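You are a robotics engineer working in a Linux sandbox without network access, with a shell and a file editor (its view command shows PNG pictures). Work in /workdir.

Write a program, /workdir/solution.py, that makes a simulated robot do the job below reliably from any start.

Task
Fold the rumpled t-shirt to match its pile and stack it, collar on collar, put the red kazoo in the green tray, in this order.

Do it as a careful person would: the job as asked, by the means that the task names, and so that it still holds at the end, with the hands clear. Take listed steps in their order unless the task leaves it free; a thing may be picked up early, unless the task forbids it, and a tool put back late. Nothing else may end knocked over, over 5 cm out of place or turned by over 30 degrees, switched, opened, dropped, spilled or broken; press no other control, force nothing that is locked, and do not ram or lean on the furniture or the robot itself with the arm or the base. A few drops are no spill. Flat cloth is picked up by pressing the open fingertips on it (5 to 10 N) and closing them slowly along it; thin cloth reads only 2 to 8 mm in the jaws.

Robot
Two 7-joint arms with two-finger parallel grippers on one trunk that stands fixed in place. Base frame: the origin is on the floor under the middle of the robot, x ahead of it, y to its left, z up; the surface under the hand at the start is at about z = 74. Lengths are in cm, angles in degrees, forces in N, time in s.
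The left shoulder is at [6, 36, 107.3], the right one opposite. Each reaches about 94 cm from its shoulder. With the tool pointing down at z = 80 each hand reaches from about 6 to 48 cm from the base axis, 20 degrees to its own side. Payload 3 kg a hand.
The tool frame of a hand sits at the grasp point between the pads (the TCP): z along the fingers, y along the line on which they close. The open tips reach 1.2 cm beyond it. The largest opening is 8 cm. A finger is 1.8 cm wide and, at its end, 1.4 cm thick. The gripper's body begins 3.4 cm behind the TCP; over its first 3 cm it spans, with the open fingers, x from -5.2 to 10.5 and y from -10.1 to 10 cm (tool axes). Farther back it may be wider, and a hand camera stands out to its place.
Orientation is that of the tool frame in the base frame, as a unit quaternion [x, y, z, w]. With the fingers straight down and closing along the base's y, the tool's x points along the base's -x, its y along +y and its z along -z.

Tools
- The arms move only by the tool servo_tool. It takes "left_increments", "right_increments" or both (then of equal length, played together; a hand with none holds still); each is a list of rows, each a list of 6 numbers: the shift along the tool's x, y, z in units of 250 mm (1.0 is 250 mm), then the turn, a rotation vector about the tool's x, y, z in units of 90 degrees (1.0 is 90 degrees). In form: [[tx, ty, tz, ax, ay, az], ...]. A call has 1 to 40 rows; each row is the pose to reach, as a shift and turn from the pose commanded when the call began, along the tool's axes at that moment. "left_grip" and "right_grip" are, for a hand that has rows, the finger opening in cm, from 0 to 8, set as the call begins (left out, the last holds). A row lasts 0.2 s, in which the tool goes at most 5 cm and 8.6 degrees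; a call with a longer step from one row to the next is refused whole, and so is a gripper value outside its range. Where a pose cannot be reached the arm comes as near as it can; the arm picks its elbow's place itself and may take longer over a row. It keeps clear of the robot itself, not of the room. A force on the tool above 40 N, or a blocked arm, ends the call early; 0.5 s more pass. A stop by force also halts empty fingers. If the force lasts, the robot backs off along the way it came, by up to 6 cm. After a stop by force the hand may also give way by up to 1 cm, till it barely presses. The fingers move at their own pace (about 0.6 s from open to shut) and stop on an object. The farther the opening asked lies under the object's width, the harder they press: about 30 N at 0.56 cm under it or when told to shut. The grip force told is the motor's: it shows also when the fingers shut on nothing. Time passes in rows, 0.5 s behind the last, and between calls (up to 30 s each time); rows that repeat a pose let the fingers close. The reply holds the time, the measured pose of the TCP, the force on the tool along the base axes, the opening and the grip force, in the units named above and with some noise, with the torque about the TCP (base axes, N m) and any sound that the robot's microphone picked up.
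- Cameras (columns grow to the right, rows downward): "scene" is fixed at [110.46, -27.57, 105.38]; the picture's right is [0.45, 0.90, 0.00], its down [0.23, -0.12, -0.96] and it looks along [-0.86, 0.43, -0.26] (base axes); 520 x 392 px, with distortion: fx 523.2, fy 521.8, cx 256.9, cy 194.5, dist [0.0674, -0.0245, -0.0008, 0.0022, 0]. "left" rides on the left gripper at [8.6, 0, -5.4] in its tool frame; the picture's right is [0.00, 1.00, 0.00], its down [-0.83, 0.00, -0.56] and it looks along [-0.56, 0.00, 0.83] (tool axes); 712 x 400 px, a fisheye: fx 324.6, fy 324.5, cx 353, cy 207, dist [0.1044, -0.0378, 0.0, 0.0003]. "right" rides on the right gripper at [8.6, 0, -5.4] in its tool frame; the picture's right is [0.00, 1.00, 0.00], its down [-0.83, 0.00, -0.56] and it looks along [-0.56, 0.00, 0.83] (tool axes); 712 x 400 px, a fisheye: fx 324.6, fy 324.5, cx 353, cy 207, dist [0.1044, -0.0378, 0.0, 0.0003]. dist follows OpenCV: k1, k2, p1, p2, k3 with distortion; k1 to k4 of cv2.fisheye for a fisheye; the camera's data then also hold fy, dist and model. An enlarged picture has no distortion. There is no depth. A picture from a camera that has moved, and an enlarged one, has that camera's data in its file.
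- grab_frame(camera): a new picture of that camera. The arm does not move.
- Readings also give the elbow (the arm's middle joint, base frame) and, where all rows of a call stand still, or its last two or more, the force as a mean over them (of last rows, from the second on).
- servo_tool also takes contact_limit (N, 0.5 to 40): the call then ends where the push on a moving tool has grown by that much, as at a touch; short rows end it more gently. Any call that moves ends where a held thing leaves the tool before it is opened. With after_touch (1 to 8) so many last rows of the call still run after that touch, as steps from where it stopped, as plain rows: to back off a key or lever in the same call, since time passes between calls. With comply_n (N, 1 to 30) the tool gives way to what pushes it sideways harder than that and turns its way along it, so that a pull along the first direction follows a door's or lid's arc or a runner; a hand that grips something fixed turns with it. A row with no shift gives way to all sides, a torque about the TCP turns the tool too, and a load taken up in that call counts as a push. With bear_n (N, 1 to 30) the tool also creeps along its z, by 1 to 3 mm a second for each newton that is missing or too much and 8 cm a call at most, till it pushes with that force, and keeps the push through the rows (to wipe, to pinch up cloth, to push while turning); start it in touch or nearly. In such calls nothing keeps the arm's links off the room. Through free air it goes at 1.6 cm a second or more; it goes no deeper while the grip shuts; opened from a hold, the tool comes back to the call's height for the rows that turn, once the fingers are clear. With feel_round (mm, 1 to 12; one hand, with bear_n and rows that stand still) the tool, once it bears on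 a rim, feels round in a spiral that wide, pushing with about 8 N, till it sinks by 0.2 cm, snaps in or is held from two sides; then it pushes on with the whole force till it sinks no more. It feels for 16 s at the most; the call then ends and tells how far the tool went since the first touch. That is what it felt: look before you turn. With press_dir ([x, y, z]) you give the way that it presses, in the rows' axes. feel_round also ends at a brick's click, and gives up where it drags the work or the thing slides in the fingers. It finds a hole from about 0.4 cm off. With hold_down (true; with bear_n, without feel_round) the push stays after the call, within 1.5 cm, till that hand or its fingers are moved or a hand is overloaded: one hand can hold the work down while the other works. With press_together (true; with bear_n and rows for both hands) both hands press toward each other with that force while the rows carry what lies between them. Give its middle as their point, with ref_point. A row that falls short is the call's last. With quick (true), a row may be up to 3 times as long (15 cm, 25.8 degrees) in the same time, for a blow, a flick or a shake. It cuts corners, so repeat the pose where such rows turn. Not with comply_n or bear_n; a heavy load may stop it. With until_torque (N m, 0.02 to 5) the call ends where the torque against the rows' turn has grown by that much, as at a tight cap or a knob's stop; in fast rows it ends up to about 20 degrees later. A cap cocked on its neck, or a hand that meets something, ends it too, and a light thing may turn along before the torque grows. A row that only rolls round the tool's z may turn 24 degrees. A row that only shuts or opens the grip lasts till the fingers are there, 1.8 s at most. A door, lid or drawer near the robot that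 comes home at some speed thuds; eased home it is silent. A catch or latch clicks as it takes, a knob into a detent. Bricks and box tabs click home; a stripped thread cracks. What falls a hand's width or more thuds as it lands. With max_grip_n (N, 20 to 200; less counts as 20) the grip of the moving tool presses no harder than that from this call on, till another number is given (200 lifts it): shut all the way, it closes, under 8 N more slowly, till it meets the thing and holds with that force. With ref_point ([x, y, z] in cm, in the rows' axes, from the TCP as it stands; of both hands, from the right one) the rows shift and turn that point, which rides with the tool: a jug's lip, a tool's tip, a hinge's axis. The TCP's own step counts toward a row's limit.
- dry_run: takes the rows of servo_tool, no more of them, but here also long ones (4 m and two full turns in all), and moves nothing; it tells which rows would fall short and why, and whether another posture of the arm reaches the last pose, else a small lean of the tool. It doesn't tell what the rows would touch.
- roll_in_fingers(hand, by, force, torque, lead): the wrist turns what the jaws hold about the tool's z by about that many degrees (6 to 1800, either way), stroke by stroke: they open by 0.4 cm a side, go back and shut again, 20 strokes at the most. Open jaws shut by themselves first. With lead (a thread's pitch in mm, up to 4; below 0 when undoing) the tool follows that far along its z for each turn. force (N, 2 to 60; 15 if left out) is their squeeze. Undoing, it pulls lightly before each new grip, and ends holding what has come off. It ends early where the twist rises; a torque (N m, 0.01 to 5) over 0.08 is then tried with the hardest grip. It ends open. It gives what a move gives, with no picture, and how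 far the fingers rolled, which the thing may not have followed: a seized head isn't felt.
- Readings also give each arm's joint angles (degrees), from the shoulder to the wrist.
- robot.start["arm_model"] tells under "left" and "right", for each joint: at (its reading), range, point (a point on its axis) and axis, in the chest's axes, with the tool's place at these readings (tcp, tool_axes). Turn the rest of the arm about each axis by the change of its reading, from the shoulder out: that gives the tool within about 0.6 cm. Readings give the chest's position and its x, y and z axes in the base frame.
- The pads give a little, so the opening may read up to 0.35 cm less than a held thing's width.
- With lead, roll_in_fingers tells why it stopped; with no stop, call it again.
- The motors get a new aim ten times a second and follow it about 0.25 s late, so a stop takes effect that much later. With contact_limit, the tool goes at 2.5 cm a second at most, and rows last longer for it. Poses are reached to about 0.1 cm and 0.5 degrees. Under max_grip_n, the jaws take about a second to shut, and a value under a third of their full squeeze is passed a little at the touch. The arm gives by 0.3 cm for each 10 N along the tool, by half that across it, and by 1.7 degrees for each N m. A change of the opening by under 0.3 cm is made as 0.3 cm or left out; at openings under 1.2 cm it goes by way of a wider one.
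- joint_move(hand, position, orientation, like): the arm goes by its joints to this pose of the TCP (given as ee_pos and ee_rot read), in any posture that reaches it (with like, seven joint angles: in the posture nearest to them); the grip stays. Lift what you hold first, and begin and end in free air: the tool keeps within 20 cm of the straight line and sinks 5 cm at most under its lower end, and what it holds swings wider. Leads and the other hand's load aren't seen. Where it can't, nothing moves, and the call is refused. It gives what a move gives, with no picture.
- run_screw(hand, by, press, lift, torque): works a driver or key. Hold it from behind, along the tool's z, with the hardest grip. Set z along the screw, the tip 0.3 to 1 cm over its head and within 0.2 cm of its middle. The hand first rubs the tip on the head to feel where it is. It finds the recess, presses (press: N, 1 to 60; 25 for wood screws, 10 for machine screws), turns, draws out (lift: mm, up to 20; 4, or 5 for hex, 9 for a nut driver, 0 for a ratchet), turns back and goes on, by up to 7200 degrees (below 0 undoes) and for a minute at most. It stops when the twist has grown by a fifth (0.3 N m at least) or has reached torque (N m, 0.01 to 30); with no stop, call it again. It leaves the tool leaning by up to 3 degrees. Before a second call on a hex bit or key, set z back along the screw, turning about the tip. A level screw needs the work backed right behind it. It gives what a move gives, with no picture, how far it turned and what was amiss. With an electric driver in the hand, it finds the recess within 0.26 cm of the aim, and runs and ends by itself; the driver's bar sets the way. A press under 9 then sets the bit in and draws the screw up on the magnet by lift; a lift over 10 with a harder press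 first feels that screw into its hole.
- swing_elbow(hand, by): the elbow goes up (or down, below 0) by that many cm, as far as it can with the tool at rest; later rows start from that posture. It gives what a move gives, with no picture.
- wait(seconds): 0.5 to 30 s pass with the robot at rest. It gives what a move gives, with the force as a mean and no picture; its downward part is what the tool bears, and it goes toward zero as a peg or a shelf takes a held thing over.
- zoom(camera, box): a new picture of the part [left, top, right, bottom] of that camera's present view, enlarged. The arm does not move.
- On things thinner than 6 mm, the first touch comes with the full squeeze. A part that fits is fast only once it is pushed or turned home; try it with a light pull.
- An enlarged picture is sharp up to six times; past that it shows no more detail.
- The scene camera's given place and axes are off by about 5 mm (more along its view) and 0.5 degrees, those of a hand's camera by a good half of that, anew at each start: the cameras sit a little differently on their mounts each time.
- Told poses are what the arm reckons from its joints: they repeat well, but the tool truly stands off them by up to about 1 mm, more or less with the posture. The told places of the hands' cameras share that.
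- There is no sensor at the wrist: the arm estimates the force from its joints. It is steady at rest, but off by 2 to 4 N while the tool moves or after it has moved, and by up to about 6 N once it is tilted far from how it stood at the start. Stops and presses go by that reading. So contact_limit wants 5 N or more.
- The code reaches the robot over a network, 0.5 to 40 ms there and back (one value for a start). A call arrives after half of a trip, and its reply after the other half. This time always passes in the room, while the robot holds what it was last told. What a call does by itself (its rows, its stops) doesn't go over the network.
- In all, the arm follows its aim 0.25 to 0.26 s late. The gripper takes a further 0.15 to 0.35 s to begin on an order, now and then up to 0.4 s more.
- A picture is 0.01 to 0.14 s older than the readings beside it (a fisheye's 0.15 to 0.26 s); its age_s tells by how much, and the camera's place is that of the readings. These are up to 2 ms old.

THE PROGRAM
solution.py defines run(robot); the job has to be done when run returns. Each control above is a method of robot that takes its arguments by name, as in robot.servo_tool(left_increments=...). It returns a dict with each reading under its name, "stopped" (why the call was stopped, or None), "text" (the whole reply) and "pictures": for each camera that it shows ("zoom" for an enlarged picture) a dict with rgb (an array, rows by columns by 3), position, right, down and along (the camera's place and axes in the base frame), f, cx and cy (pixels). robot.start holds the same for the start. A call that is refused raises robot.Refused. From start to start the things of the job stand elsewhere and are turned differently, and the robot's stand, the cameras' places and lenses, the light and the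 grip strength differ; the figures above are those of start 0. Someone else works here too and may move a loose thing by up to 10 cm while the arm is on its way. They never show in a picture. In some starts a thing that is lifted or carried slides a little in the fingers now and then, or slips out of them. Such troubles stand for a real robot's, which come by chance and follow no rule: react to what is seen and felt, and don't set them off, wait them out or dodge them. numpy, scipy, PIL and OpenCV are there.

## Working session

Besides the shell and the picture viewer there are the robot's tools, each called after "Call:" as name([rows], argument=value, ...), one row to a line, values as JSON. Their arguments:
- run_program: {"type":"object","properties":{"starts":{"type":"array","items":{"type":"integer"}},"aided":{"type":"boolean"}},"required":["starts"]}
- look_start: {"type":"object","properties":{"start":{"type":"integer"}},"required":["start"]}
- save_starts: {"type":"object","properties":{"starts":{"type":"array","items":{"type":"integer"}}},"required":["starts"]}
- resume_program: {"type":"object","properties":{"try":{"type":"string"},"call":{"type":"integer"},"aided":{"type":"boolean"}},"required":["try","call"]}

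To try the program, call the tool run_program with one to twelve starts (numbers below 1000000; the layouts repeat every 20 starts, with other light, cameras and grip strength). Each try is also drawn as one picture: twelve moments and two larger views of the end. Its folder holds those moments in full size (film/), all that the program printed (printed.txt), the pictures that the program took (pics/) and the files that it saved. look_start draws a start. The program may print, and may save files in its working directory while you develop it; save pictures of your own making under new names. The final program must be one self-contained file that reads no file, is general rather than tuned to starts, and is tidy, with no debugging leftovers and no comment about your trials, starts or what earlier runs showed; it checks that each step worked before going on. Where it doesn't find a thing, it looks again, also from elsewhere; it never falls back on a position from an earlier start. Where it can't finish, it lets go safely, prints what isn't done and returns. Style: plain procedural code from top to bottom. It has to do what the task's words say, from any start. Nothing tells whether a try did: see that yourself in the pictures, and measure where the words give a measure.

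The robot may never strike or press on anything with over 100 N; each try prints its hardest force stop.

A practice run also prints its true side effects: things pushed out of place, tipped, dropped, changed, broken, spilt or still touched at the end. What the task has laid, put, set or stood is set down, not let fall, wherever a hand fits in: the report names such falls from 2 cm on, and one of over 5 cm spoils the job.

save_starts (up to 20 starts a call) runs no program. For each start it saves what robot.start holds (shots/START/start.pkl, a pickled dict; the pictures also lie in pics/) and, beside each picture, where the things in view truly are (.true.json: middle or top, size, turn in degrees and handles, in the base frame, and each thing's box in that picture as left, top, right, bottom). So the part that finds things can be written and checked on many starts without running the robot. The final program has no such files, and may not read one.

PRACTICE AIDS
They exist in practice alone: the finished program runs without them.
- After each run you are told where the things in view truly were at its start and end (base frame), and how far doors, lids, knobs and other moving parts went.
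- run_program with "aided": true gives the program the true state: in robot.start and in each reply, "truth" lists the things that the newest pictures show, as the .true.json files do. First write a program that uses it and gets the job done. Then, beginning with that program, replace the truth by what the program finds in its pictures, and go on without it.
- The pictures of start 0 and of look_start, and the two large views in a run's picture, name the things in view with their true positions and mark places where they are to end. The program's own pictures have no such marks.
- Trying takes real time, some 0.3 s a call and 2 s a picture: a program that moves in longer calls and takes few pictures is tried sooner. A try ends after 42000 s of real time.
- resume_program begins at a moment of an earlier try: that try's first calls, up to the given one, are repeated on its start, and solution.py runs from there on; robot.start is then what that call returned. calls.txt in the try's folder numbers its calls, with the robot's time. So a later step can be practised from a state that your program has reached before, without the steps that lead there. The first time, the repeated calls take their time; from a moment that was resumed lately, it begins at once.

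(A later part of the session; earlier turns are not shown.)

```bash
cd /workdir; cat src/d_cloth.py
```

```text
# ---------------------------------------------------------------- handling cloth

ORIGINS = GRID[50:380:7, 200:640:7].reshape(-1, 2)  # the places tried for laying cloth

# In the tool's frame: the underside of the gripper's body and of its camera, and the open fingertips.
BODY = np.array([[x, y, -3.4] for x in (-2.6, 0, 2.6) for y in np.linspace(-10.5, 10.5, 11)]
                + [[x, y, -3.6] for x in (7, 9, 10.8) for y in (-2.2, 0, 2.2)])
TIPS = np.array([[x, y, 1.2] for x in (-0.9, 0.9) for y in (-3, -1, 1, 3)])


def clearance(pose):
    """How far the gripper stays over the pile and the other things, and its body over the table."""
    points = pose[:3] + frame(pose).apply(np.vstack([BODY, TIPS]))
    floor = np.select([at(now["board"], points[:, :2]), at(now["things"], points[:, :2])],
                      [now["pile"]["top"], TABLE + 2.7], [TABLE] * len(BODY) + [0] * len(TIPS))
    return (points[:, 2] - floor).min()


def pinch_poses(hand, place, yaw, turn=0, freedom=90):
    """Poses for a pinch with both fingertips level, best first; the wrist can go on by the turn."""
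    middle = middle_yaw(hand, place)
    found = []
    for offset in [angle for angle in (0, 15, -15, 30, -30, 50, -50, 70, -70, 90) if abs(angle) <= freedom]:
        for flip in (0, 180):
            spin = middle + wrap(yaw + offset + flip - middle)
            strain = max(abs(spin - middle), abs(spin + turn - middle))
            for lean in (0, 10, -10, 20, -20, 30, -30):
                pose = np.concatenate([place, [TABLE + 1.3 + 0.004 * abs(lean), spin], lean * unit(spin)])
                if strain < 150 and NEAREST < wrist_distance(hand, pose) < REACH + 1.5:
                    found.append((abs(offset) + 0.7 * abs(lean) + 0.1 * strain + 0.4 * max(strain - 110, 0), pose))
    found.sort(key=lambda item: item[0])
    return list(islice((pose for _, pose in found if clearance(pose) > 0.4), 3))


def approach(hand, pose):
    above = pose_at(hand, pose[:2], pose[2] + 13, pose[3], pose[4:])
    return [above] + [pose + [0, 0, height, 0, 0, 0] for height in (3.2, 1.0, 0)]


def choose(options, then=None):
    """The best pinch pose for each hand with which the arms get there, and on along a given way."""
    for poses in sorted(product(*(enumerate(poses) for poses in options.values())),
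                        key=lambda pairs: sum(rank for rank, _ in pairs))[:6]:
        poses = dict(zip(options, (pose for _, pose in poses)))
        onward = then(poses) if then else {hand: [] for hand in poses}
        if reachable({hand: approach(hand, pose)[::3] + onward[hand] for hand, pose in poses.items()}):
            return poses
    return None


def holding(hand):
    return 0.1 < gap(hand) < 2.5


def nip(hands):
    """Close the fingers along the cloth that they press on and lift a little; tell whether all hold."""
    move({hand: [now[hand], raised(hand, 0.5), raised(hand, 1.5)] for hand in hands}, [1, 0.5, 1], grip=0)
    return all(holding(hand) for hand in hands)


def pinch(poses, width=4.0):
    """Press the open fingertips on the cloth with about 8 N and nip it."""
    paths = {hand: approach(hand, pose) for hand, pose in poses.items()}
    arrived = move({hand: path + path[-1:] for hand, path in paths.items()}, [9, 4.8, 2.2, 0.5, 1],
                   grip=width, pressing=True)
    if not arrived and any(now[hand][2] > pose[2] + 4 for hand, pose in poses.items()):
        return False
    if arrived:
        force = {hand: now["reply"][hand + "_ft_force"][2] for hand in poses}
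        if not all(4 < value < 16 for value in force.values()):
            move({hand: [raised(hand, np.clip((value - 8) * 0.03, -0.2, 0.6))] for hand, value in force.items()},
                 1, pressing=True)
    return nip(poses)


def let_go(strokes, width=3.0):
    """Open, stroke the pinched tuft flat and rise."""
    move({hand: [now[hand]] + [now[hand] + [*stroke, height, 0, 0, 0] for height in (0, 5)]
          for hand, stroke in strokes.items()}, [1, 2, 2.5], grip=width)


def put_down():
    """Lay down whatever the hands still hold, clear of the other things, and let go."""
    held = [hand for hand in HANDS if holding(hand)]
    high = [hand for hand in held if now[hand][2] > TABLE + 10]
    if len(high) == 1:
        hand, other = high[0], HANDS[high[0] == "left"]
        move({other: [raised(other, max(0, TABLE + 20 - now[other][2])), rest_pose(other)]}, 8, grip=4)
        _, origin, angle = best_place([0], lambda angle: lying_cost(everywhere(lattice(-18, 18, 20), angle))
                                      + strain([(hand, [-16, 0]), (hand, [16, 0])], angle))
        yaw = easy_yaw(hand, origin, now[hand][3], 360)
        move({hand: [pose_at(hand, origin + [16, 0], TABLE + 48, yaw), pose_at(hand, origin - [16, 0], TABLE + 4, yaw)]}, 4.8)
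        now["shirt"] = origin
    elif high:
        move({hand: [pose_at(hand, now[hand][:2], max(TABLE + 4, floor_at(now[hand][:2]) + 4), now[hand][3])]
              for hand in high}, 4.8)
    if held:
        let_go({hand: [0, 0] for hand in held}, 5)


def floor_at(place):
    return now["pile"]["top"] if at(grown(now["board"], 10), place) else TABLE


def everywhere(points, angle):
    return ORIGINS[:, None] + turned(np.reshape(points, (-1, 2)), angle)


def crowding(spots, margin, name="room"):
    """A cost for each origin that grows where its spots come nearer to an obstacle than the margin."""
    room = at(now[name], spots).min(1)
    return np.maximum(margin - room, 0) ** 2 + 40 * np.maximum(-room, 0)


def lying_cost(spots):
    return 2 * crowding(spots, 4.5) + 1.5 * np.maximum(2.5 - at(now["inside"], spots).min(1), 0) ** 2


def strain(stops, angle):
    """A cost for each origin that grows where the hands' stops lie too far from their shoulders, or too near."""
    distances = np.hstack([length(everywhere(point, angle) - SHOULDER[hand][:2]) for hand, point in stops])
    return (0.5 * np.maximum(distances - 75, 0) ** 2 + 5 * np.maximum(distances - 81, 0) ** 2
            + np.maximum(30 - distances, 0) ** 2 + 0.0005 * (distances - 52) ** 2).sum(1)


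def best_place(angles, cost):
    """The least of a cost over all origins and these angles, and the origin and angle that have it."""
    costs = np.array([cost(angle) + 0.002 * (angle - np.mean(angles)) ** 2 for angle in angles])
    turn, index = np.unravel_index(costs.argmin(), costs.shape)
    return costs.min(), ORIGINS[index], angles[turn]


def tip_near(edge, place, outward, within=7):
    """The most outstanding point of an outline near a place, or None."""
    close = edge[length(edge - place) < within]
    if len(close) == 0:
        return None
    return close[np.argmax((close - place) @ outward - 0.3 * length(close - place))]


def inset(mask, tip, by):
    """The point so far from a tip toward the cloth behind it."""
    cloth = GRID[mask]
    return tip + by * unit(heading(cloth[length(cloth - tip) < 4].mean(0) - tip))


def workable(mask):
    """The part of the shirt on which the fingers can come down."""
    free = mask & (now["room"] > 2.5) & (now["inside"] > 0.8)
    return (patches(free, 10) or [mask])[0]


def corners_of(shirt, side):
    """The hem corner and the cuff's tip of one side: where to pinch each, and how far it lies from its place."""
    mask = workable(shirt["mask"])
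    edge = contour_of(mask)[0]
    found = []
    for corner, outward in ((HEM, [0.7, -0.7]), (CUFF, [1, 0.1])):
        place = placed(shirt["fit"], corner * [side, 1])
        tip = tip_near(edge, place, np.multiply(outward, [side, 1]) @ shirt["fit"][:2], 11)
        found.append((None, 99) if tip is None else (inset(mask, tip, 2.1), length(tip - place)))
    return found


# ---------------------------------------------------------------- spreading the shirt

def pair_poses(middle, angle, half, z, yaws):
    return {hand: pose_at(hand, middle + turned([0, SIDE[hand] * half], angle), z, yaws[hand] + angle)
            for hand in HANDS}


def pair_of(places):
    """Middle, turn from the y axis and half length of the line between the hands' places."""
    line = places["left"][:2] - places["right"][:2]
    return (places["left"][:2] + places["right"][:2]) / 2, wrap(heading(line) - 90), length(line) / 2


def plan_lay(cloth, stops, half, side, strip=None):
    """Plan to lay cloth given across and along the line between the hands, trailing to one side of that line."""
    depth, flip = cloth[:, 0].max(), np.array([side, 1])
    stops = [(hand, [0, SIDE[hand] * half]) for hand in HANDS] + [(hand, point * flip) for hand, point in stops]
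    starts = [(hand, [side * (depth + 6), SIDE[hand] * half]) for hand in HANDS]

    def cost(angle):
        later = 0 if strip is None else np.minimum(half_fold_cost(turned(strip * flip, angle)), 12)
        return (lying_cost(everywhere(cloth * flip, angle)) + strain(stops, angle) + later
                + 0.6 * crowding(everywhere((cloth + [6, 0]) * flip, angle), 3) + 0.05 * strain(starts, angle))

    least, middle, angle = best_place(range(-40, 41, 8), cost)
    note("  lay cost %.1f" % least, middle.round(), angle, side)
    return {"cost": least, "middle": middle, "angle": angle, "side": side, "depth": depth, "half": half,
            "centre": middle + turned([side * depth / 2, 0], angle)}


def lay_out(plan, longest):
    """Lift the shirt by both hands till it hangs free, stretch it gently and draw it out flat on the table."""
    middle, angle, half = pair_of(now)
    yaws = {hand: now[hand][3] - angle for hand in HANDS}
    trail = plan["side"] * unit(plan["angle"])
    top = TABLE + plan["depth"] + 6
    run = plan["depth"] + 14
    while run > 20:
        poses = pair_poses(plan["middle"] + run * trail, plan["angle"], longest / 2, top, yaws)
        if all(length(pose[4:]) < 32 and length(pose[:2] - SHOULDER[hand][:2]) > 26 and pose[0] > 24
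               for hand, pose in poses.items()):
            break
        run -= 1
    start = plan["middle"] + run * trail
    half = min(half, longest / 2 - 3) - 0.5
    way = [pair_poses(middle + (start - middle) * part, angle + (plan["angle"] - angle) * turn, half, z, yaws)
           for part, turn, z in ((0, 0, TABLE + 9), (0.3, 0.5, top - 16), (0.7, 1, top), (1, 1, top))]
    if not move({hand: [poses[hand] for poses in way] for hand in HANDS}, [3, 6, 6, 4]):
        return False
    taut = pair_poses(start, plan["angle"], longest / 2, top, yaws)
    move({hand: [pose] for hand, pose in taut.items()}, 0.5, contact_limit=5)
    if not all(holding(hand) for hand in HANDS):
        return False
    half = pair_of(now)[2] - 1.3
    last = min(half, plan["half"] + 1)
    way = [pair_poses(plan["middle"] + back * trail, plan["angle"], span, z, yaws)
           for back, span, z in ((run, half, top - 1), (7, half, TABLE + 7.5), (0, last, TABLE + 2.8))]
    now["shirt"] = plan["centre"]
    if not move({hand: [poses[hand] for poses in way] for hand in HANDS}, [1, 4.8, 3]):
        return False
    let_go({hand: -3 * trail for hand in HANDS}, 3.5)
    return True


def loose_tip(shirt, spent):
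    """Where to pinch a tip of the shirt that is sharp, far out and has stitching near it."""
    mask = workable(shirt["mask"])
    cloth = GRID[mask]
    tips = hull(cloth)
    lines, body = cKDTree(shirt["features"][1][0]), cKDTree(cloth)
    sharp = 1 - body.query_ball_point(tips, 4, return_length=True) * CELL ** 2 / 25
    score = 2 * sharp + length(tips - cloth.mean(0)) / 20 - 0.25 * np.minimum(lines.query(tips)[0], 4)
    for side in (1, -1):
        score += 0.7 * np.exp(-length(tips - placed(shirt["fit"], HEM * [side, 1])) ** 2 / 10)
    for place in spent:
        score -= 2 * np.exp(-length(tips - place) ** 2 / 50)
    for tip in tips[np.argsort(-score)]:
        place = inset(mask, tip, 1.9)
        yield place, heading(place - tip) - 90


def hang_and_spread(shirt, spent):
    """Hang the shirt from one tip, take the point that hangs lowest as well, and lay it out between the two."""
    for place, yaw in islice(loose_tip(shirt, spent), 0, 12, 2):
        poses = choose({"right": pinch_poses("right", place, yaw)})
        if poses:
            break
    else:
        return False
    spent.append(place)
    if not pinch(poses):
        return False
    spent.clear()
    stops = [("left", [-20, 0]), ("left", [-4, 0]), ("right", [21, 0])]
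    line = np.vstack([lattice(-18, 9, 14), [[-23, 0], [15, 0], [21, 0]]])
    _, middle, angle = best_place(range(-60, -19, 8),
                                  lambda angle: lying_cost(everywhere(line, angle)) + strain(stops, angle))
    along = unit(angle)
    yaw = easy_yaw("right", middle, angle)
    turn = yaw - now["right"][3]
    start = middle - 23 * along
    way = [raised("right", 6), pose_at("right", (place + middle) / 2, TABLE + 30, yaw - turn / 2),
           pose_at("right", start + 4 * along, TABLE + 54, yaw), pose_at("right", start, TABLE + 54, yaw),
           pose_at("right", start, TABLE + 51, yaw), pose_at("right", middle + 21 * along, TABLE + 8, yaw)]
    now["shirt"] = middle
    if not move({"right": way}, [3, 8, 8, 2, 1.5, 4.8]) or not holding("right"):
        return False
    view = view_pose("left", middle - 17 * along + [0, 4], 38, -30, lean=22)
    move({"left": [view] * 3}, 9, grip=8)
    mask = shirt_mask(snap("left"), middle - 10 * along)
    if mask is None:
        return False
    mask = workable(mask)
    edge = contour_of(mask)[0]
    place = inset(mask, edge[np.argmax(length(edge - now["right"][:2]) * ((edge - now["right"][:2]) @ along < 0))], 2.1)
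    _, angle, half = pair_of({"left": place, "right": now["right"]})
    poses = choose({"left": pinch_poses("left", place, angle + 90, -angle)})
    if not poses or not pinch(poses):
        return False
    half = min(half + 3, 21)
    cloth = np.array([[x, k * (half + 3 - 0.4 * x)] for x in range(0, 31, 6) for k in np.linspace(-1, 1, 7)])
    plan = min((plan_lay(cloth, [(hand, [22, 0]) for hand in HANDS], half, side) for side in (1, -1)),
               key=lambda plan: plan["cost"])
    laid = lay_out(plan, 52)
    spent.append(now["right"][:2])
    return laid


def plan_by_side(shirt, side, doubt):
    """Plan to take the shirt by one side's hem corner and cuff and lay it on its front; None if they don't show."""
    (hem, hem_miss), (cuff, cuff_miss) = corners_of(shirt, side)
    if hem_miss > 7 or cuff_miss > 10 or shirt["score"] - 2 * (hem_miss + cuff_miss) < doubt:
        return None
    sleeve_hand = "left" if (cuff - hem) @ unit(heading(hem + cuff - [12, 0]) / 2 + 90) > 0 else "right"
    hem_hand = HANDS[sleeve_hand == "left"]
    places = {sleeve_hand: cuff, hem_hand: hem}
    middle, angle, _ = pair_of(places)
    held = np.array([HEM + [-1.5, 1.5], CUFF - [2.1, 0.2]])
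    along = unit(heading(held[1] - held[0]))
    points = OUTLINE, PATTERN[0][0][::3], lattice(5, 35, 19)[:, ::-1]
    cloth, others, strip = ((part - held.mean(0)) @ np.array([across(along), along * SIDE[sleeve_hand]]).T
                            for part in (np.vstack(points), held * [-1, 1], STRIP))
    stops, half = list(zip((hem_hand, sleeve_hand), others)), length(held[1] - held[0]) / 2
    trailing = np.sign((placed(shirt["fit"], [0, 20]) - middle) @ unit(angle)) * (-1 if shirt["front"] else 1)
    plan = plan_lay(cloth, stops, half, trailing, strip)
    if plan["cost"] > 100:  # No room this way round: lay it on its back, to be turned over by the other side.
        plan = dict(plan_lay(cloth, stops, half, -trailing), cost=100)
    return dict(plan, places=places, turn=plan["angle"] - angle, rank=hem_miss + 0.6 * cuff_miss + 0.05 * plan["cost"])


def side_grip(shirt, doubt):
    """The best plan by a side for which the arms reach both corners, with its pinch poses; or None."""
    plans = [plan for side in (1, -1) if (plan := plan_by_side(shirt, side, doubt))]
    for plan in sorted(plans, key=lambda plan: plan["rank"]):
        yaw = pair_of(plan["places"])[1] + 90
        poses = choose({hand: pinch_poses(hand, place, yaw, plan["turn"]) for hand, place in plan["places"].items()})
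        if poses:
            return plan, poses
    return None


def side_pinches(shirt, side):
    """For each hand the poses in which it can pinch one side's hem corner or cuff to fold them in."""
    (hem, _), (cuff, _) = corners_of(shirt, side)
    if hem is None or cuff is None:
        return {hand: [] for hand in HANDS}
    outward = side * shirt["fit"][0]
    places = sorted([hem + 0.5 * outward, cuff], key=lambda place: -place[1])
    return {hand: pinch_poses(hand, place, heading(outward) + 90, freedom=50) for hand, place in zip(HANDS, places)}


def flat_enough(shirt):
    """Whether the shirt lies open on its front, with all four corners out and in reach."""
    misses = [miss for side in (1, -1) for _, miss in corners_of(shirt, side)]
    edge = shirt["features"][0][0]
    flat = polygon(placed(shirt["fit"], OUTLINE))
    middle = polygon(placed(shirt["fit"], [[-10, 1.5], [10, 1.5], [10, 38], [-10, 38]]))
    note("  flat?", np.round(misses, 1), "overlap %.2f" % shirt["overlap"], "front", shirt["front"], "score %.0f" % shirt["score"], "missing %.0f" % ((middle & ~shirt["mask"]).sum() * CELL ** 2), "out", (~at(grown(flat, 3), edge)).sum())
    return (not shirt["front"] and shirt["overlap"] > 0.88 and max(misses) < 4.5
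            and (middle & ~shirt["mask"]).sum() * CELL ** 2 < 6 and at(grown(flat, 3), edge).all()
            and all(poses for side in (1, -1) for poses in side_pinches(shirt, side).values()))


def spread(passes):
    """Work on the shirt until it lies flat on its front, for as long as there are passes left."""
    spent, by_side = [], 0
    shirt = read_shirt(*see_shirt())
    for _ in passes:
        # Each pass by a side that leaves the shirt unfinished casts more doubt on the fit.
        found = side_grip(shirt, (48, 72, 80, 100, np.inf)[by_side])
        by_side = by_side + 1 if found else 0
        if not (pinch(found[1]) and lay_out(found[0], 38) if found else hang_and_spread(shirt, spent)):
            put_down()
        shirt = read_shirt(*see_shirt())
        if flat_enough(shirt):
            return shirt
    raise Failed("the shirt could not be spread flat")
```

```bash
cd /workdir; cat src/d_fold.py
```

```text
# ---------------------------------------------------------------- folding

def arches(poses, goals, low, upright=0):
    """For each hand the arch from its pinch to its goal, which it reaches at the height low."""
    paths = {}
    for hand, pose in poses.items():
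        shift = goals[hand] - pose[:2]
        peak = 0.4 * length(shift)
        paths[hand] = [pose_at(hand, pose[:2] + part * shift, max(pose[2] + rise * peak, low + lift),
                               pose[3], (1 - upright * part) * pose[4:])
                       for part, rise, lift in ((0.2, 0.55, 0.5), (0.5, 1, 1.2), (0.8, 0.55, 0.8), (1, 0, 0))]
    return paths


def fold_side(shirt, side, crease):
    """Fold one side and its sleeve over the line through two points."""
    inward = across(unit(heading(crease[1] - crease[0])))
    inward *= -np.sign(side * shirt["fit"][0] @ inward)

    def way(poses):
        goals = {hand: mirrored(pose[:2], crease[0], inward) - 1.5 * inward for hand, pose in poses.items()}
        return arches(poses, goals, TABLE + 2.7, 1)

    poses = choose(side_pinches(shirt, side), way)
    note("  side", side, poses and {hand: pose.round().tolist() for hand, pose in poses.items()})
    if not poses or not pinch(poses, 3.2) or not move(way(poses), 2.5):
        return False
    let_go({hand: 3 * inward for hand in HANDS}, 2.4)
    return True


def crease_seen(fit, edge, side):
    """How far out the outline runs on a folded side, at the hem and at the shoulder."""
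    u, v = ((edge - fit[2]) @ np.linalg.inv(fit[:2])).T
    chosen = (side * u > 4) & (v > 4) & (v < 35)
    if chosen.sum() < 20:
        return np.full(2, np.inf)
    return np.polyval(np.polyfit(v[chosen], side * u[chosen], 1), [0, 40])


def fold_sides(shirt):
    """Fold both sides in to the pile's width, a little narrower at the hem; give the collar's direction or None."""
    half = now["pile"]["wide"] / 2 + np.array([-1.3, 0.3])
    first = 1 if shirt["fit"][0, 0] < 0 else -1
    if not fold_side(shirt, first, placed(shirt["fit"], np.column_stack([first * half, [0, 40]]))):
        return None
    picture, mask = see_shirt(28, 58)
    features = [contour_of(mask), dark_lines(picture, mask, TABLE + 0.4)]
    pattern = [(points[first * points[:, 0] < 4], normals[first * points[:, 0] < 4]) for points, normals in PATTERN]
    fit = refined(refined(shirt["fit"], features, pattern)[0], features, pattern)[0]
    excess = crease_seen(fit, features[0][0], first) - half
    note("  first crease excess", excess.round(1), "moved", (placed(fit, [0, 20]) - placed(shirt["fit"], [0, 20])).round(1))
    if abs(excess).max() > 3:
        return None
    half = half - np.clip(0.5 * excess, -1, 1)
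    if not fold_side({"fit": fit, "mask": mask}, -first, placed(fit, np.column_stack([-first * half, [0, 40]]))):
        return None
    return heading(fit[1])


def see_strip(toward):
    """The shirt with its sides folded in: hem, direction, length and shoulders; None if it is not straight."""
    _, mask = see_shirt(27, 58)
    angle = toward
    for _ in range(2):
        v, u = turned(GRID[mask], -angle).T
        start, end = np.percentile(v, [0.5, 99.8])
        stations = np.linspace(start + 2.5, end - 5, 12)
        sides = np.array([np.percentile(u[abs(v - station) < 1], [0, 100]) for station in stations])
        slope, offset = np.polyfit(stations, sides.mean(1), 1)
        hem = turned([start, offset + slope * start], angle)
        angle += np.degrees(np.arctan(slope))
    sides -= (offset + slope * stations)[:, None]
    excess = np.diff(sides)[:, 0] - now["pile"]["wide"]
    note("  strip", hem.round(1), round(angle, 1), round(end - start, 1), sides.round(1).T.tolist())
    if not 37 < end - start < 45 or excess.max() > 2.8 or excess[6:].min() < -2.5:
        return None
    v, u = turned(GRID[mask] - hem, -angle).T
    shoulders = [hem + turned([v[abs(u - inner) < 0.5].max() - 1.9, inner], angle) for inner in sides[-1] + [2, -2]]
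    return {"mask": mask, "hem": hem, "angle": angle, "long": end - start, "shoulders": shoulders}


def close_pairs(spots):
    """Poses for two pinches a hand's width apart, the hands leaning apart with their cameras outside."""
    for left, right in sorted([spots, spots[::-1]], key=lambda pair: abs(wrap(heading(pair[1] - pair[0]) + 60))):
        line = heading(right - left)
        skews = dict.fromkeys(np.clip(wrap(-90 - line), -most, most) for most in (30, 45, 15, 58))
        for (first, second), skew in product(((18, 18), (22, 8), (8, 22)), skews):
            away = wrap(line + skew)
            if -175 < away < -5:
                yield {"left": np.array([*left, TABLE + 1.35, away, *(first * unit(away))]),
                       "right": np.array([*right, TABLE + 1.35, away + 180, *(-second * unit(away))])}


def half_fold_cost(spots):
    """A cost for each origin of how badly the hands fit at the half fold's pinches and goals."""
    costs = []
    for poses in islice(close_pairs(spots[:2]), 2):
        costs.append(0.004 * wrap(poses["left"][3] + 90) ** 2)
        for (hand, pose), over in product(poses.items(), (0, 1)):
            pose = pose + over * np.array([*(spots[2] - spots[0]), 2, 0, 0, 0])
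            points = pose[:3] + frame(pose).apply(np.vstack([BODY[::2], TIPS[::3]]))
            for name, top in (("off pile", now["pile"]["top"]), ("room", TABLE + 2.9)):
                costs[-1] += 0.5 * crowding(everywhere(points[points[:, 2] < top, :2], 0), 2.5, name)
            distance = wrist_distance(hand, pose, ORIGINS)
            costs[-1] += np.maximum(distance - REACH + 1.5 - 2 * over, 0) ** 2 + np.maximum(NEAREST + 4 - distance, 0) ** 2
    return np.min(costs, 0)


def apart(poses):
    return {hand: pose_at(hand, pose[:2] + [0, 13 * SIDE[hand]], TABLE + 22, pose[3], pose[4:])
            for hand, pose in poses.items()}


def half_fold_ways(strip, low):
    """The pinches at the shoulders and their ways to so low over the hem for which the hands have room."""
    up = unit(strip["angle"])
    crease = strip["hem"] + (strip["long"] - now["pile"]["long"] - 0.4) * up
    for poses in close_pairs(strip["shoulders"]):
        # The fingers gather the cloth along the line on which they close.
        skew = wrap(poses["left"][3] + 90 - strip["angle"], 180)
        gathered = turned([3, -3.3 * unit(skew)[1]], strip["angle"])
        paths = arches(poses, {hand: mirrored(pose[:2], crease, up) + gathered for hand, pose in poses.items()}, TABLE + low)
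        stops = [(hand, pose) for hand, path in paths.items() for pose in (poses[hand], path[-1])]
        strokes = [path[-1] - [*(5 * up), 0, 0, 0, 0] for path in paths.values()]
        if (max(wrist_distance(*stop) for stop in stops) < REACH + 2.5
                and min(map(clearance, [pose for _, pose in stops] + strokes)) > 0.1):
            note("   pair", np.round(poses["left"]), np.round(poses["right"]), low, "gathered", turned(gathered, -strip["angle"]).round(1))
            yield poses, paths


def plan_half_fold(strip, lows):
    for poses, paths in (way for low in lows for way in islice(half_fold_ways(strip, low), 4)):
        if reachable({hand: [pose] + approach(hand, poses[hand])[::3] + paths[hand]
                      for hand, pose in apart(poses).items()}):
            return poses, paths
    return None


def shift_strip(strip):
    """Slide the strip by a leading corner at each end to where both hands have room for the half fold."""
    long, left = strip["long"], np.sign(unit(strip["angle"])[1])
    ends = dict(zip(HANDS, np.array([[long - 4.5, 0], [2, 0]])[::int(left)]))

    def cost(angle):
        moves = everywhere(list(ends.values()), angle) - strip["hem"] - turned(list(ends.values()), strip["angle"])
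        return (lying_cost(everywhere(lattice(-3, long, 19), angle)) + strain(ends.items(), angle)
                + 2 * half_fold_cost(turned(STRIP[:, ::-1], angle)) + 0.1 * length(moves).sum(1))

    _, hem, angle = best_place(90 * left + np.arange(-64, 1, 8), cost)
    turn = wrap(angle - strip["angle"])
    for end in ends.values():
        shift = hem + turned(end, angle) - strip["hem"] - turned(end, strip["angle"])
        end[1] = np.interp(end[0], [0, long], [6.2, 7.6]) * np.sign(shift @ across(unit(strip["angle"] + turn / 2)))
        while at(now["room"], strip["hem"] + turned(end, strip["angle"])) < 4 and abs(end[0] - long / 2) > 11:
            end[0] -= np.sign(end[0] - long / 2)
    note("  shift to", hem, angle, ends)

    def way(poses):
        return {hand: [pose_at(hand, strip["hem"] + part * (hem - strip["hem"])
                               + turned(ends[hand], strip["angle"] + part * turn), TABLE + 2.6,
                               pose[3] + part * turn, turned(pose[4:], part * turn)) for part in (0.25, 0.5, 0.75, 1)]
                for hand, pose in poses.items()}

    poses = choose({hand: pinch_poses(hand, strip["hem"] + turned(end, strip["angle"]), strip["angle"] + 90, turn)
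                    for hand, end in ends.items()}, way)
    if poses and pinch(poses, 3) and move(way(poses), 2.5):
        let_go({hand: 2 * np.sign(end[0] - long / 2) * unit(angle) for hand, end in ends.items()})
        now["shirt"] = hem + long / 2 * unit(angle)
        return angle
    put_down()
    return strip["angle"]


def fold_in_half(toward):
    """Fold the upper half over onto the hem, so that the chest is on top; tell whether that was done."""
    for attempt in range(4):
        strip = see_strip(toward)
        if strip is None:
            return False
        toward, plan = strip["angle"], plan_half_fold(strip, (3.4, 4.1, 5.2)[:2 + attempt])
        if plan is None:
            toward = shift_strip(strip)
            continue
        poses, paths = plan
        move({hand: [pose] for hand, pose in apart(poses).items()}, 9, grip=5)
        folded = pinch(poses, 5) and move(paths, 3)
        if folded:
            let_go({hand: -5 * unit(toward) for hand in HANDS}, 3.5)
        else:
            put_down()
        move({hand: [raised(hand, 8), pose] for hand, pose in apart({hand: now[hand] for hand in HANDS}).items()}, 9)
        if folded:
            now["shirt"] = strip["hem"] + 7 * unit(toward)
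            return True
    return False
```

```bash
cd /workdir; cat src/d_stack.py src/e_kazoo.py src/f_run.py src/hook.py
```

```text
# ---------------------------------------------------------------- stacking

# Drawn by a corner, the folded shirt follows like a cart with a wheel so far behind the hand.
WHEEL = 18.0
# The hand's height over the pile, by the way that this wheel has still to go.
RAMP = np.array([[0, 3.2], [5.3, 8], [10.5, 11], [17, 11], [27.5, 7], [38, -2.3]])


def see_packet():
    """The folded shirt on the table: middle, collar direction, size and where its label is; None if not neat."""
    picture, mask = see_shirt(20, 46)
    found = patches(coloured(from_above(picture, TABLE + 1.2), "orange") & grown(mask, 1), 100)
    printed = read_print(picture, TABLE + 2.4, found[0]) if found else None
    if printed is None:
        return None
    angle = printed[1] + wrap(box(found[0])[3] - printed[1], 90)
    v, u = turned(GRID[found[0]] - printed[0], -angle).T
    (fold, _), (right, left) = np.percentile([v, u], [0.5, 99.5], axis=1).T
    collar = COLLAR[1] - PRINT[1]
    packet = {"angle": angle, "long": collar - fold, "wide": left - right,
              "label": -np.array([fold + collar, right + left]) / 2}
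    packet["middle"] = printed[0] - turned(packet["label"], angle)
    note("  packet", {k: np.round(x, 1).tolist() for k, x in packet.items()}, "print", printed[1], "end", round(v.max(), 1), "fill %.2f" % squareness(found[0]))
    pile = now["pile"]
    neat = (-1.2 < packet["long"] - pile["long"] < 3.1 and abs(packet["wide"] - pile["wide"]) < 2.4
            and abs(packet["label"][1]) < 2.2 and v.max() < collar + 3 and squareness(found[0]) > 0.8)
    return packet if neat else None


def rolled(start, legs):
    """The wheel's places and headings along legs that each have a length and a turn."""
    states = [np.array(start, float)]
    for run, turn in legs:
        count = int(np.ceil(max(np.hypot(run, WHEEL * np.radians(turn)) / 3.7, abs(turn) / 7)))
        for _ in range(count):
            states.append(states[-1] + [*(run / count * unit(states[-1][2] + turn / count / 2)), turn / count])
    return np.array(states)


def courses(start, goal):
    """Ways for the wheel that are made of a bend, a straight, a bend and a last gentle bend; and their strain."""
    radii = (-30, -16, -9, -5, 5, 9, 16, 30)
    for last in (15, 0, -15, -30, -45, -60):
        # Lifted over the pile, the shirt swings wide in the last bend.
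        aim = goal + [*((1.4 + 0.064 * last) * across(unit(goal[2]))), -1.5 - 0.18 * last]
        entry = rolled(aim, [(-30, -last)])[-1]
        for first, second in product(radii, radii):
            line = entry[:2] + second * across(unit(entry[2])) - start[:2] - first * across(unit(start[2]))
            if length(line) > abs(second - first):
                straight = heading(line) - np.degrees(np.arcsin((second - first) / length(line)))
                bends = [(radius, turn % (360 * np.sign(radius)))
                         for radius, turn in ((first, straight - start[2]), (second, entry[2] - straight))]
                legs = [(radius * np.radians(turn), turn) for radius, turn in bends]
                legs = [legs[0], (np.sqrt(line @ line - (second - first) ** 2), 0), legs[1], (30, last)]
                if sum(abs(turn) for _, turn in legs) < 400:
                    yield legs, (sum(abs(turn) * (0.01 + 0.3 / abs(radius)) for radius, turn in bends)
                                 + 0.002 * last ** 2 + 0.03 * sum(run for run, _ in legs))


def plan_drag(packet):
    """The hand's places, headings and ways still to go as it draws the folded shirt by a corner onto the pile."""
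    pile = now["pile"]
    corner = 1.7 - np.array([packet["long"], packet["wide"]]) / 2
    # Closing the fingers gathers the corner and so draws the rest of the shirt 2 cm nearer.
    start, goal = (np.append(thing["middle"] + turned(corner - back * unit(heading(corner)), thing["angle"]),
                             thing["angle"] + heading(corner)) for thing, back in ((packet, WHEEL), (pile, WHEEL + 2)))
    outline = rectangle(0, 0, packet["long"], packet["wide"])
    outline = turned(np.vstack([outline, (outline + np.roll(outline, 1, 0)) / 2]) - corner, -heading(corner))
    best = (np.inf,)
    for legs, cost in sorted(courses(start, goal), key=lambda item: item[1]):
        if cost > best[0]:
            break
        states = rolled(start, legs)
        left = np.append(np.cumsum(length(np.diff(states[::-1, :2], axis=0)))[::-1], 0)
        places = states[:, :2] + WHEEL * unit(states[:, 2]).T
        cloth = np.array([place + turned(outline, angle) for place, angle in zip(places, states[:, 2])])
        distance = length(places - SHOULDER["right"][:2])
        cost += (0.1 * (np.maximum(distance - 77, 0) ** 2 + np.maximum(30 - distance, 0) ** 2).sum()
                 + 0.3 * (np.maximum(2.5 - at(now["room"], cloth[left > 33]).min(1, initial=9), 0) ** 2).sum()
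                 + 0.05 * (np.maximum(-at(now["inside"], cloth).min(1), 0) ** 2).sum())
        if cost < best[0]:
            best = cost, np.column_stack([places, states[:, 2], left])
            now["legs"] = legs  # dev
    note("  drag cost %.1f" % best[0], np.round(now["legs"]).tolist())
    return best[1]


def drag_to_pile(packet):
    """Draw the folded shirt up onto the pile, or as far toward it as the wrist turns; tell whether it is there."""
    course = plan_drag(packet)
    top, place = now["pile"]["top"], course[0, :2]
    heights = np.interp(course[:, 3], RAMP[:, 0], np.append(top + RAMP[:-1, 1], TABLE + 2.6))
    middles = np.array([middle_yaw("right", spot) for spot in course[:, :2]])
    options = []
    for yaw in easy_yaw("right", place, course[0, 2] + 90) + np.array([-180, 0, 180]):
        yaws = yaw + course[:, 2] - course[0, 2]
        way = [pose_at("right", *stop) for stop in zip(course[:, :2], heights, yaws)]
        count = np.cumprod(abs(yaws - middles) < 150).sum()
        pose = pose_at("right", place, TABLE + 1.6, yaw)
        options += [(pose, way)] if count == len(way) else []
        options += [(pose, way[:min(count, (course[:, 3] > 46).sum())])]
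    for pose, way in sorted(options, key=lambda option: -len(option[1])):
        if len(way) > 3 and reachable({"right": approach("right", pose)[::3] + way[::-2][::-1]}):
            break
    else:
        return False
    note("  way", len(way), "of", len(course), np.round(way[::-4][::-1]).astype(int).tolist())
    if not pinch({"right": pose}, 5):
        return False
    arrived = move({"right": way[1:]}, 3.9) and holding("right")
    onward = unit(course[length(course[:len(way), :2] - now["right"][:2]).argmin(), 2])
    now["shirt"] = now["right"][:2] - 12 * onward
    if arrived:
        let_go({"right": 1.5 * onward}, 3.5)
    else:
        put_down()
    return arrived and len(way) == len(course)


def lies_true(packet):
    """Whether the folded shirt lies on the pile edge on edge, with its print and collar uncovered and nothing out."""
    pile = now["pile"]
    travel({"right": view_pose("right", pile["middle"], 42)})
    picture, z = snap("right", rectangle(pile["middle"], 0, 46, 46)), pile["top"] + 2.3
    image = from_above(picture, pile["top"] + 0.5)
    found = patches(coloured(image, "orange") & now["table"], 100)
    printed = read_print(picture, z, found[0]) if found else None
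    if printed is None:
        return False
    label, angle = printed
    middle = label - turned(packet["label"], angle)
    corners = turned(rectangle(middle, angle, packet["long"], pile["wide"]) - pile["middle"], -pile["angle"])
    misses = abs(corners - rectangle([0.5, 0], 0, pile["long"] + 0.6, pile["wide"]))
    allowed = (polygon(rectangle(pile["middle"], pile["angle"], pile["long"] + 3, pile["wide"] + 3))
               | polygon(rectangle(middle, angle, packet["long"] + 3, pile["wide"] + 3)))
    disc_top = from_above(picture, z, label + turned([[[2, 1.8], [2.7, 0], [2, -1.8]]], angle))[..., 0]
    note("  stacked", turned(middle - pile["middle"], -pile["angle"]).round(1), round(wrap(angle - pile["angle"])), "misses", misses.round(1).tolist(), "out %.1f" % ((found[0] & ~allowed).sum() * CELL ** 2), "disc", (disc_top / np.median(image[found[0], 0])).round(2), "pile", pile)
    return (misses.max() < 2.5 and (found[0] & ~allowed).sum() * CELL ** 2 < 2
            and disc_top.max() < 0.7 * np.median(image[found[0], 0]))


def stack():
    """Bring the folded shirt onto the pile; tell whether it lies there true."""
    read_pile(look("right", now["pile"]["middle"], 38), now["pile"]["top"], now["pile"]["middle"])
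    for _ in range(5):
        packet = see_packet()
        if packet is None:
            return False
        if drag_to_pile(packet):
            return lies_true(packet)
        if on_pile():
            return False
    return False


def on_pile():
    return length(now["shirt"] - now["pile"]["middle"]) < 14


def take_off_pile():
    """Lift a shirt that lies badly on the pile by its top layer and lay it on the table."""
    pile = now["pile"]
    for shift in ([-2, 0], [2, 3], [-4, -3], [3, -2]):
        offset = turned(now["shirt"] - pile["middle"], -pile["angle"]) + shift
        place = pile["middle"] + turned(np.clip(offset, -6, 6), pile["angle"])
        above = pose_at("right", place, pile["top"] + 5, middle_yaw("right", place))
        travel({"right": above + [0, 0, 10, 0, 0, 0]}, 5)
        move({"right": [above]}, 4)
        move({"right": [above - [0, 0, 4.5, 0, 0, 0]]}, 0.25, contact_limit=6)
        if nip(["right"]) and move({"right": [pose_at("right", place, TABLE + 45, above[3])]}, 3.5):
            put_down()
            return


# ---------------------------------------------------------------- the kazoo

def spot(picture, colour):
    """The box round the red kazoo or the green tray in a picture, or None."""
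    found = things_of(from_above(picture, TABLE + 1.2), colour)
    return box(found[0]) if found else None


def see_kazoo_and_tray(near):
    """Look round their last place, then from elsewhere."""
    for shift, height in (([0, 0], 40), ([0, -12], 52), ([10, 10], 52), ([-6, 0], 54), ([16, -10], 54)):
        picture = look("left", near + shift, height)
        kazoo, tray = spot(picture, "red"), spot(picture, "green")
        if kazoo is not None and tray is not None:
            return kazoo, tray
    raise Failed("the red kazoo and the green tray were not both found")


def inside(kazoo, tray):
    ends = turned(kazoo[0] + np.outer([-0.5, 0.5], kazoo[1] * unit(kazoo[3])) - tray[0], -tray[3])
    return bool((abs(ends) < np.array([tray[1], tray[2]]) / 2).all())


def grip_place(picture, kazoo):
    """The place near the kazoo's middle at which the open fingers keep farthest from its neighbours."""
    image = from_above(picture, TABLE + 1.8)
    others = np.any([np.zeros_like(now["table"])] + things_of(image, "blue") + things_of(image, "green"), 0)
    room = np.minimum(cv2.distanceTransform((~others).astype(np.uint8), cv2.DIST_L2, 5) * CELL, 0.6)
    fingers = np.array([[x, y] for x in (-0.9, 0, 0.9) for y in (-3.4, -2.7, -2, 2, 2.7, 3.4)])
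    shifts = np.array(list(product(np.arange(-3, 3.1, 0.5), (-0.5, 0, 0.5))))
    scores = [at(room, kazoo[0] + turned(fingers + shift, kazoo[3])).mean() - 0.02 * length(shift) for shift in shifts]
    return shifts[np.argmax(scores)]


def pick_kazoo(kazoo):
    """Take the kazoo across its body, following it if it is moved; give its middle in the hand's axes, or None."""
    for _ in range(4):
        place, yaw = kazoo[0], easy_yaw("left", kazoo[0], kazoo[3])
        travel({"left": pose_at("left", place, TABLE + 15, yaw)}, 4)
        picture = snap("left")
        kazoo = spot(picture, "red")
        if kazoo is None:
            return None
        if length(kazoo[0] - place) < 2 and abs(wrap(kazoo[3] - yaw, 180)) < 15:
            break
    else:
        return None
    yaw += wrap(kazoo[3] - yaw, 180)
    shift = grip_place(picture, (*kazoo[:3], yaw))
    low = pose_at("left", kazoo[0] + turned(shift, yaw), TABLE + 1.6, yaw)
    note("  kazoo", kazoo, shift)
    if move({"left": [low + [0, 0, 4.5, 0, 0, 0]]}, 3):
        move({"left": [low]}, 0.5, contact_limit=8)
    if now["left"][2] > TABLE + 5:
        return None
    move({"left": [now["left"]] * 2}, 1, grip=0, max_grip_n=25)
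    if gap("left") > 1 and move({"left": [raised("left", 4.2)]}, 1.4) and gap("left") > 1:
        return np.array([-shift[0], 0])
    return None


def set_kazoo_down(held, tray):
    """Carry the kazoo low over the tray's rim and lower it along the tray until it rests on the floor."""
    for _ in range(3):
        yaw = now["left"][3] + wrap(tray[3] - now["left"][3], 180)
        if abs(yaw - middle_yaw("left", tray[0])) > 150:
            yaw = easy_yaw("left", tray[0], yaw)
        above = pose_at("left", tray[0] - turned(held, yaw), TABLE + 5.9, yaw)
        if not move({"left": [above]}, 2.5) and gap("left") < 1:
            return
        move({"left": [above - [0, 0, 3.85, 0, 0, 0]]}, 0.4, contact_limit=6)
        if now["left"][2] < TABLE + 3.0 or gap("left") < 1:
            return
        move({"left": [raised("left", 3)]}, 1.5)
        tray = spot(look("right", tray[0] - [0, 26], 44), "green") or tray
        travel({"right": rest_pose("right")})
    move({"left": [raised("left", -5)]}, 0.4, contact_limit=6)


def put_kazoo_in_tray():
    near = GRID[now["things"]].mean(0)
    travel({"right": rest_pose("right")})
    for _ in range(7):
        kazoo, tray = see_kazoo_and_tray(near)
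        near = (kazoo[0] + tray[0]) / 2
        if inside(kazoo, tray):
            return
        held = pick_kazoo(kazoo)
        if held is not None:
            set_kazoo_down(held, tray)
        move({"left": [now["left"], raised("left", 1.5), raised("left", 8)]}, [1, 1.5, 3.5], grip=4)
    raise Failed("the red kazoo could not be put in the green tray")


# ---------------------------------------------------------------- the job

def fold_and_stack():
    """Spread the shirt, fold it and stack it; begin again from the spreading if a step goes wrong."""
    passes = iter(range(22))
    for _ in range(5):
        if on_pile():
            take_off_pile()
        toward = fold_sides(spread(passes))
        if toward is not None and fold_in_half(toward) and stack():
            return
        note("  AGAIN")
        put_down()
    raise Failed("the shirt could not be folded neatly onto its pile")


def run(robot):
    now.update(robot=robot, reply=robot.start)
    now.update({hand: measured(hand, 0) for hand in HANDS})
    to_do = ["fold the t-shirt and stack it on its pile", "put the red kazoo in the green tray"]
    try:
        find_pile(*survey())
        fold_and_stack()
        to_do.pop(0)
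        put_kazoo_in_tray()
    except (Failed, robot.Refused) as error:
        print(f"Stopped: {error}. Not done: {'; '.join(to_do)}.")
        with suppress(robot.Refused):
            put_down()
    with suppress(Failed, robot.Refused):
        travel({hand: rest_pose(hand) for hand in HANDS})


# ======== development harness ========
import os, pickle, time, traceback
cv2.setNumThreads(1)
_log = []; LIMIT = 330
def print(*a, **k):
    if not _log: _log.append(open('log.txt', 'w'))
    _log[0].write(' '.join(str(x) for x in a) + '\n'); _log[0].flush()
note = print
class Spy:
    def __init__(s, robot):
        s.r = robot; s.start = robot.start; s.Refused = robot.Refused; s.n = 0; s.t = 0; s.T = robot.start.get('truth'); s.cpu = time.process_time()
    def __getattr__(s, name):
        def call(**k):
            import sys
            f = sys._getframe(1); names = []
            while f and f.f_code.co_name != 'run': names.append(f.f_code.co_name); f = f.f_back
            t = time.time(); cpu = time.process_time() - s.cpu
            if s.t > LIMIT and name in ('zoom', 'grab_frame') and 'spread' in names: raise Failed('dev time limit')
            try: r = getattr(s.r, name)(**k)
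            except s.Refused as e: print('  REFUSED', name, e); raise
            s.n += 1; s.cpu = time.process_time()
            s.t = r.get('time_s', s.t)
            who = '<'.join(n for n in names[:4] if n not in ('move', 'snap', 'travel', 'reachable'))
            if name == 'dry_run':
                if 'short' in r['text']: print(f'[{s.n}] DRY {who}', r['text'][:260].replace('\n', ' '))
                return r
            if r.get('pictures') and name in ('grab_frame', 'zoom'):
                s.T = r.get('truth'); pic = next(iter(r['pictures'].values()))
                pickle.dump((pic, s.T, {h: now[h] for h in HANDS}), open(f'p{s.n:03d}_{names[1] if len(names)>1 else ""}.pkl', 'wb'))
                T = [x for x in s.T or [] if x['name'] == 'orange t-shirt']
                print(f'[{s.n}] PIC {who} cpu {cpu:.1f}', {k: v for k, v in T[0].items() if k not in ('name',)} if T else '', 'PILE', [(t['centre'], t['yaw']) for t in s.T or [] if t['name'].startswith('folded') and t['centre'][2] > 76.5])
            else:
                out = []
                for h in HANDS:
                    if h + '_increments' in k:
                        rows = k[h + '_increments']; e = np.array(r[h + '_ee_pos']) - (now[h][:3] + frame(now[h]).apply(np.array(rows[-1][:3]) * 25))
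                        out.append(f"{h[0]}{np.round(r[h+'_ee_pos'],1).tolist()} e{np.round(e,1).tolist()} F{r[h+'_ft_force']} g{r[h+'_finger_gap']}/{r[h+'_finger_force']} J{np.round(r[h+'_joint angles']).astype(int).tolist()} E{np.round(r.get(h+'_elbow',0)).astype(int).tolist()}".replace(', ', ','))
                if name == 'joint_move': h = k['hand']; out = []; print('  JOINT', h, np.round(k['position'], 1), r[h + '_ee_pos'], np.round(r[h + '_joint angles']), r.get(h + '_elbow'))
                extra = [l for l in r['text'].split('\n') if l and 'joints allow' not in l and not l.startswith(('left_', 'right_', 'time_s', 'chest'))]
                print(f"[{s.n}] t{r['time_s']} n{len(rows) if out else 0} real{time.time()-t:.0f} cpu{cpu:.1f} {who}", ' '.join(out), extra or '', 'STOP' if r['stopped'] else '')
            return r
        return call
_run = run
def run(robot):
    now['id'] = int(os.getcwd().split('start')[-1].split('_')[0])
    try: _run(Spy(robot))
    except Exception: print(traceback.format_exc())
```

```bash
cd /workdir; cat dev/tips.py; cat dev/ed.py; ls runs | tail -15; ls runs/017_start24 | head -80
```

```text
import re,glob,pickle,sys,os,numpy as np
for f in 'a_base b_table c_shirt d_cloth'.split(): exec(open(f'/workdir/src/{f}.py').read())
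note=lambda *a:None
S=pickle.load(open('/workdir/dev/states.pkl','rb'))
if not os.path.exists('/workdir/dev/tips.pkl'):
  D=[]
  for run in ('015','017'):
    for d in sorted(glob.glob(f'/workdir/runs/{run}_start*'),key=lambda d:int(d.split('start')[1])):
        s=int(d.split('start')[1]); now.update(S[s%20]); note_room(); ends=[]; L=open(d+'/log.txt').readlines(); first=True
        for k,l in enumerate(L):
            if re.match(r'\[\d+\] t\S+ n\d+ \S+ \S+ lay_out<hang',l): ends=[np.array(h,float) for h in re.findall(r' [lr]\[([-\d.]+),([-\d.]+),',l)]
            elif 'lay_out<spread' in l or 'AGAIN' in l: ends=[]
            m=re.match(r'\[(\d+)\] PIC see_shirt<spread',l)
            if m and not any('PIC' in x for x in L[k+1:k+3]):
                pic,TT,H=pickle.load(open(glob.glob(f'{d}/p{int(m[1]):03d}_*.pkl')[0],'rb')); T=[t for t in TT if t['name']=='orange t-shirt'][0]
                mask=shirt_mask(pic,np.array(T['centre'][:2])); sh=read_shirt(pic,mask)
                if sh['overlap']<0.905:
                    sh['mask']=np.packbits(mask); D.append((run,s,int(m[1]),sh,np.array(T['own_corners']+[T['neck']])[:,:2],ends,any('hang' in x for x in L[k+1:k+5])))
  pickle.dump(D,open('/workdir/dev/tips.pkl','wb'))
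D=pickle.load(open('/workdir/dev/tips.pkl','rb'))
def pick(shirt,spent,bonus):
    mask = workable(shirt["mask"]); cloth = GRID[mask]; tips = hull(cloth)
    lines, body = cKDTree(shirt["features"][1][0]), cKDTree(cloth)
    sharp = 1 - body.query_ball_point(tips, 4, return_length=True) * CELL ** 2 / 25
    score = 2 * sharp + length(tips - cloth.mean(0)) / 20 - 0.25 * np.minimum(lines.query(tips)[0], 4)
    for side in (1, -1):
        for c,w,r in bonus: score += w * np.exp(-length(tips - placed(shirt["fit"], c * [side, 1])) ** 2 / r)
    for place in spent: score -= 2 * np.exp(-length(tips - place) ** 2 / 50)
    return inset(mask,tips[score.argmax()],1.9)
for run,s,n,sh,P,ends,hung in D:
    if not hung and sh['overlap']<0.8: continue
    now.update(S[s%20]); note_room(); sh['mask']=np.unpackbits(sh['mask'])[:450*820].reshape(450,820)>0
    lab=lambda p:'%s%.0f'%('HhSsN'[length(P-p).argmin()],length(P-p).min())
    w=np.clip((sh['score']-35)/25,0,2)
    print(run,s,n,'ov %.2f sc %.0f'%(sh['overlap'],sh['score']),'ends',[lab(e) for e in ends],'old',lab(pick(sh,ends[1:],[(HEM,.7,10)])),'new',lab(pick(sh,ends,[(CUFF,w,60)])),lab(pick(sh,ends,[])))
def sub(f,a,b):
    s=open('/workdir/src/'+f).read(); assert s.count(a)==1,(f,a,s.count(a)); open('/workdir/src/'+f,'w').write(s.replace(a,b))
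def between(f,a,b,new):
    s=open('/workdir/src/'+f).read(); i=s.index(a); j=s.index(b,i) if b else len(s); open('/workdir/src/'+f,'w').write(s[:i]+new+s[j:])
015_start6
015_start7
015_start9
017_start23
017_start24
017_start25
017_start27
017_start28
017_start30
017_start31
017_start32
017_start34
017_start35
017_start37
017_start39
calls.txt
film
film.png
log.txt
p002_survey.pkl
p004_look.pkl
p006_see_shirt.pkl
p012_hang_and_spread.pkl
p021_see_shirt.pkl
p031_see_shirt.pkl
p040_see_shirt.pkl
p042_see_shirt.pkl
p049_see_shirt.pkl
p057_see_shirt.pkl
p066_look.pkl
p068_see_shirt.pkl
p073_see_shirt.pkl
p080_lies_true.pkl
p090_see_shirt.pkl
p096_hang_and_spread.pkl
p105_see_shirt.pkl
p115_see_shirt.pkl
p122_see_shirt.pkl
p130_see_shirt.pkl
p139_look.pkl
p141_see_shirt.pkl
p150_see_shirt.pkl
p157_lies_true.pkl
p161_look.pkl
p163_pick_kazoo.pkl
p169_look.pkl
p171_pick_kazoo.pkl
p179_look.pkl
p181_pick_kazoo.pkl
p187_look.pkl
p189_pick_kazoo.pkl
p195_look.pkl
p197_pick_kazoo.pkl
p203_look.pkl
p205_pick_kazoo.pkl
p211_look.pkl
p213_pick_kazoo.pkl
pics
printed.txt
solution.py
```

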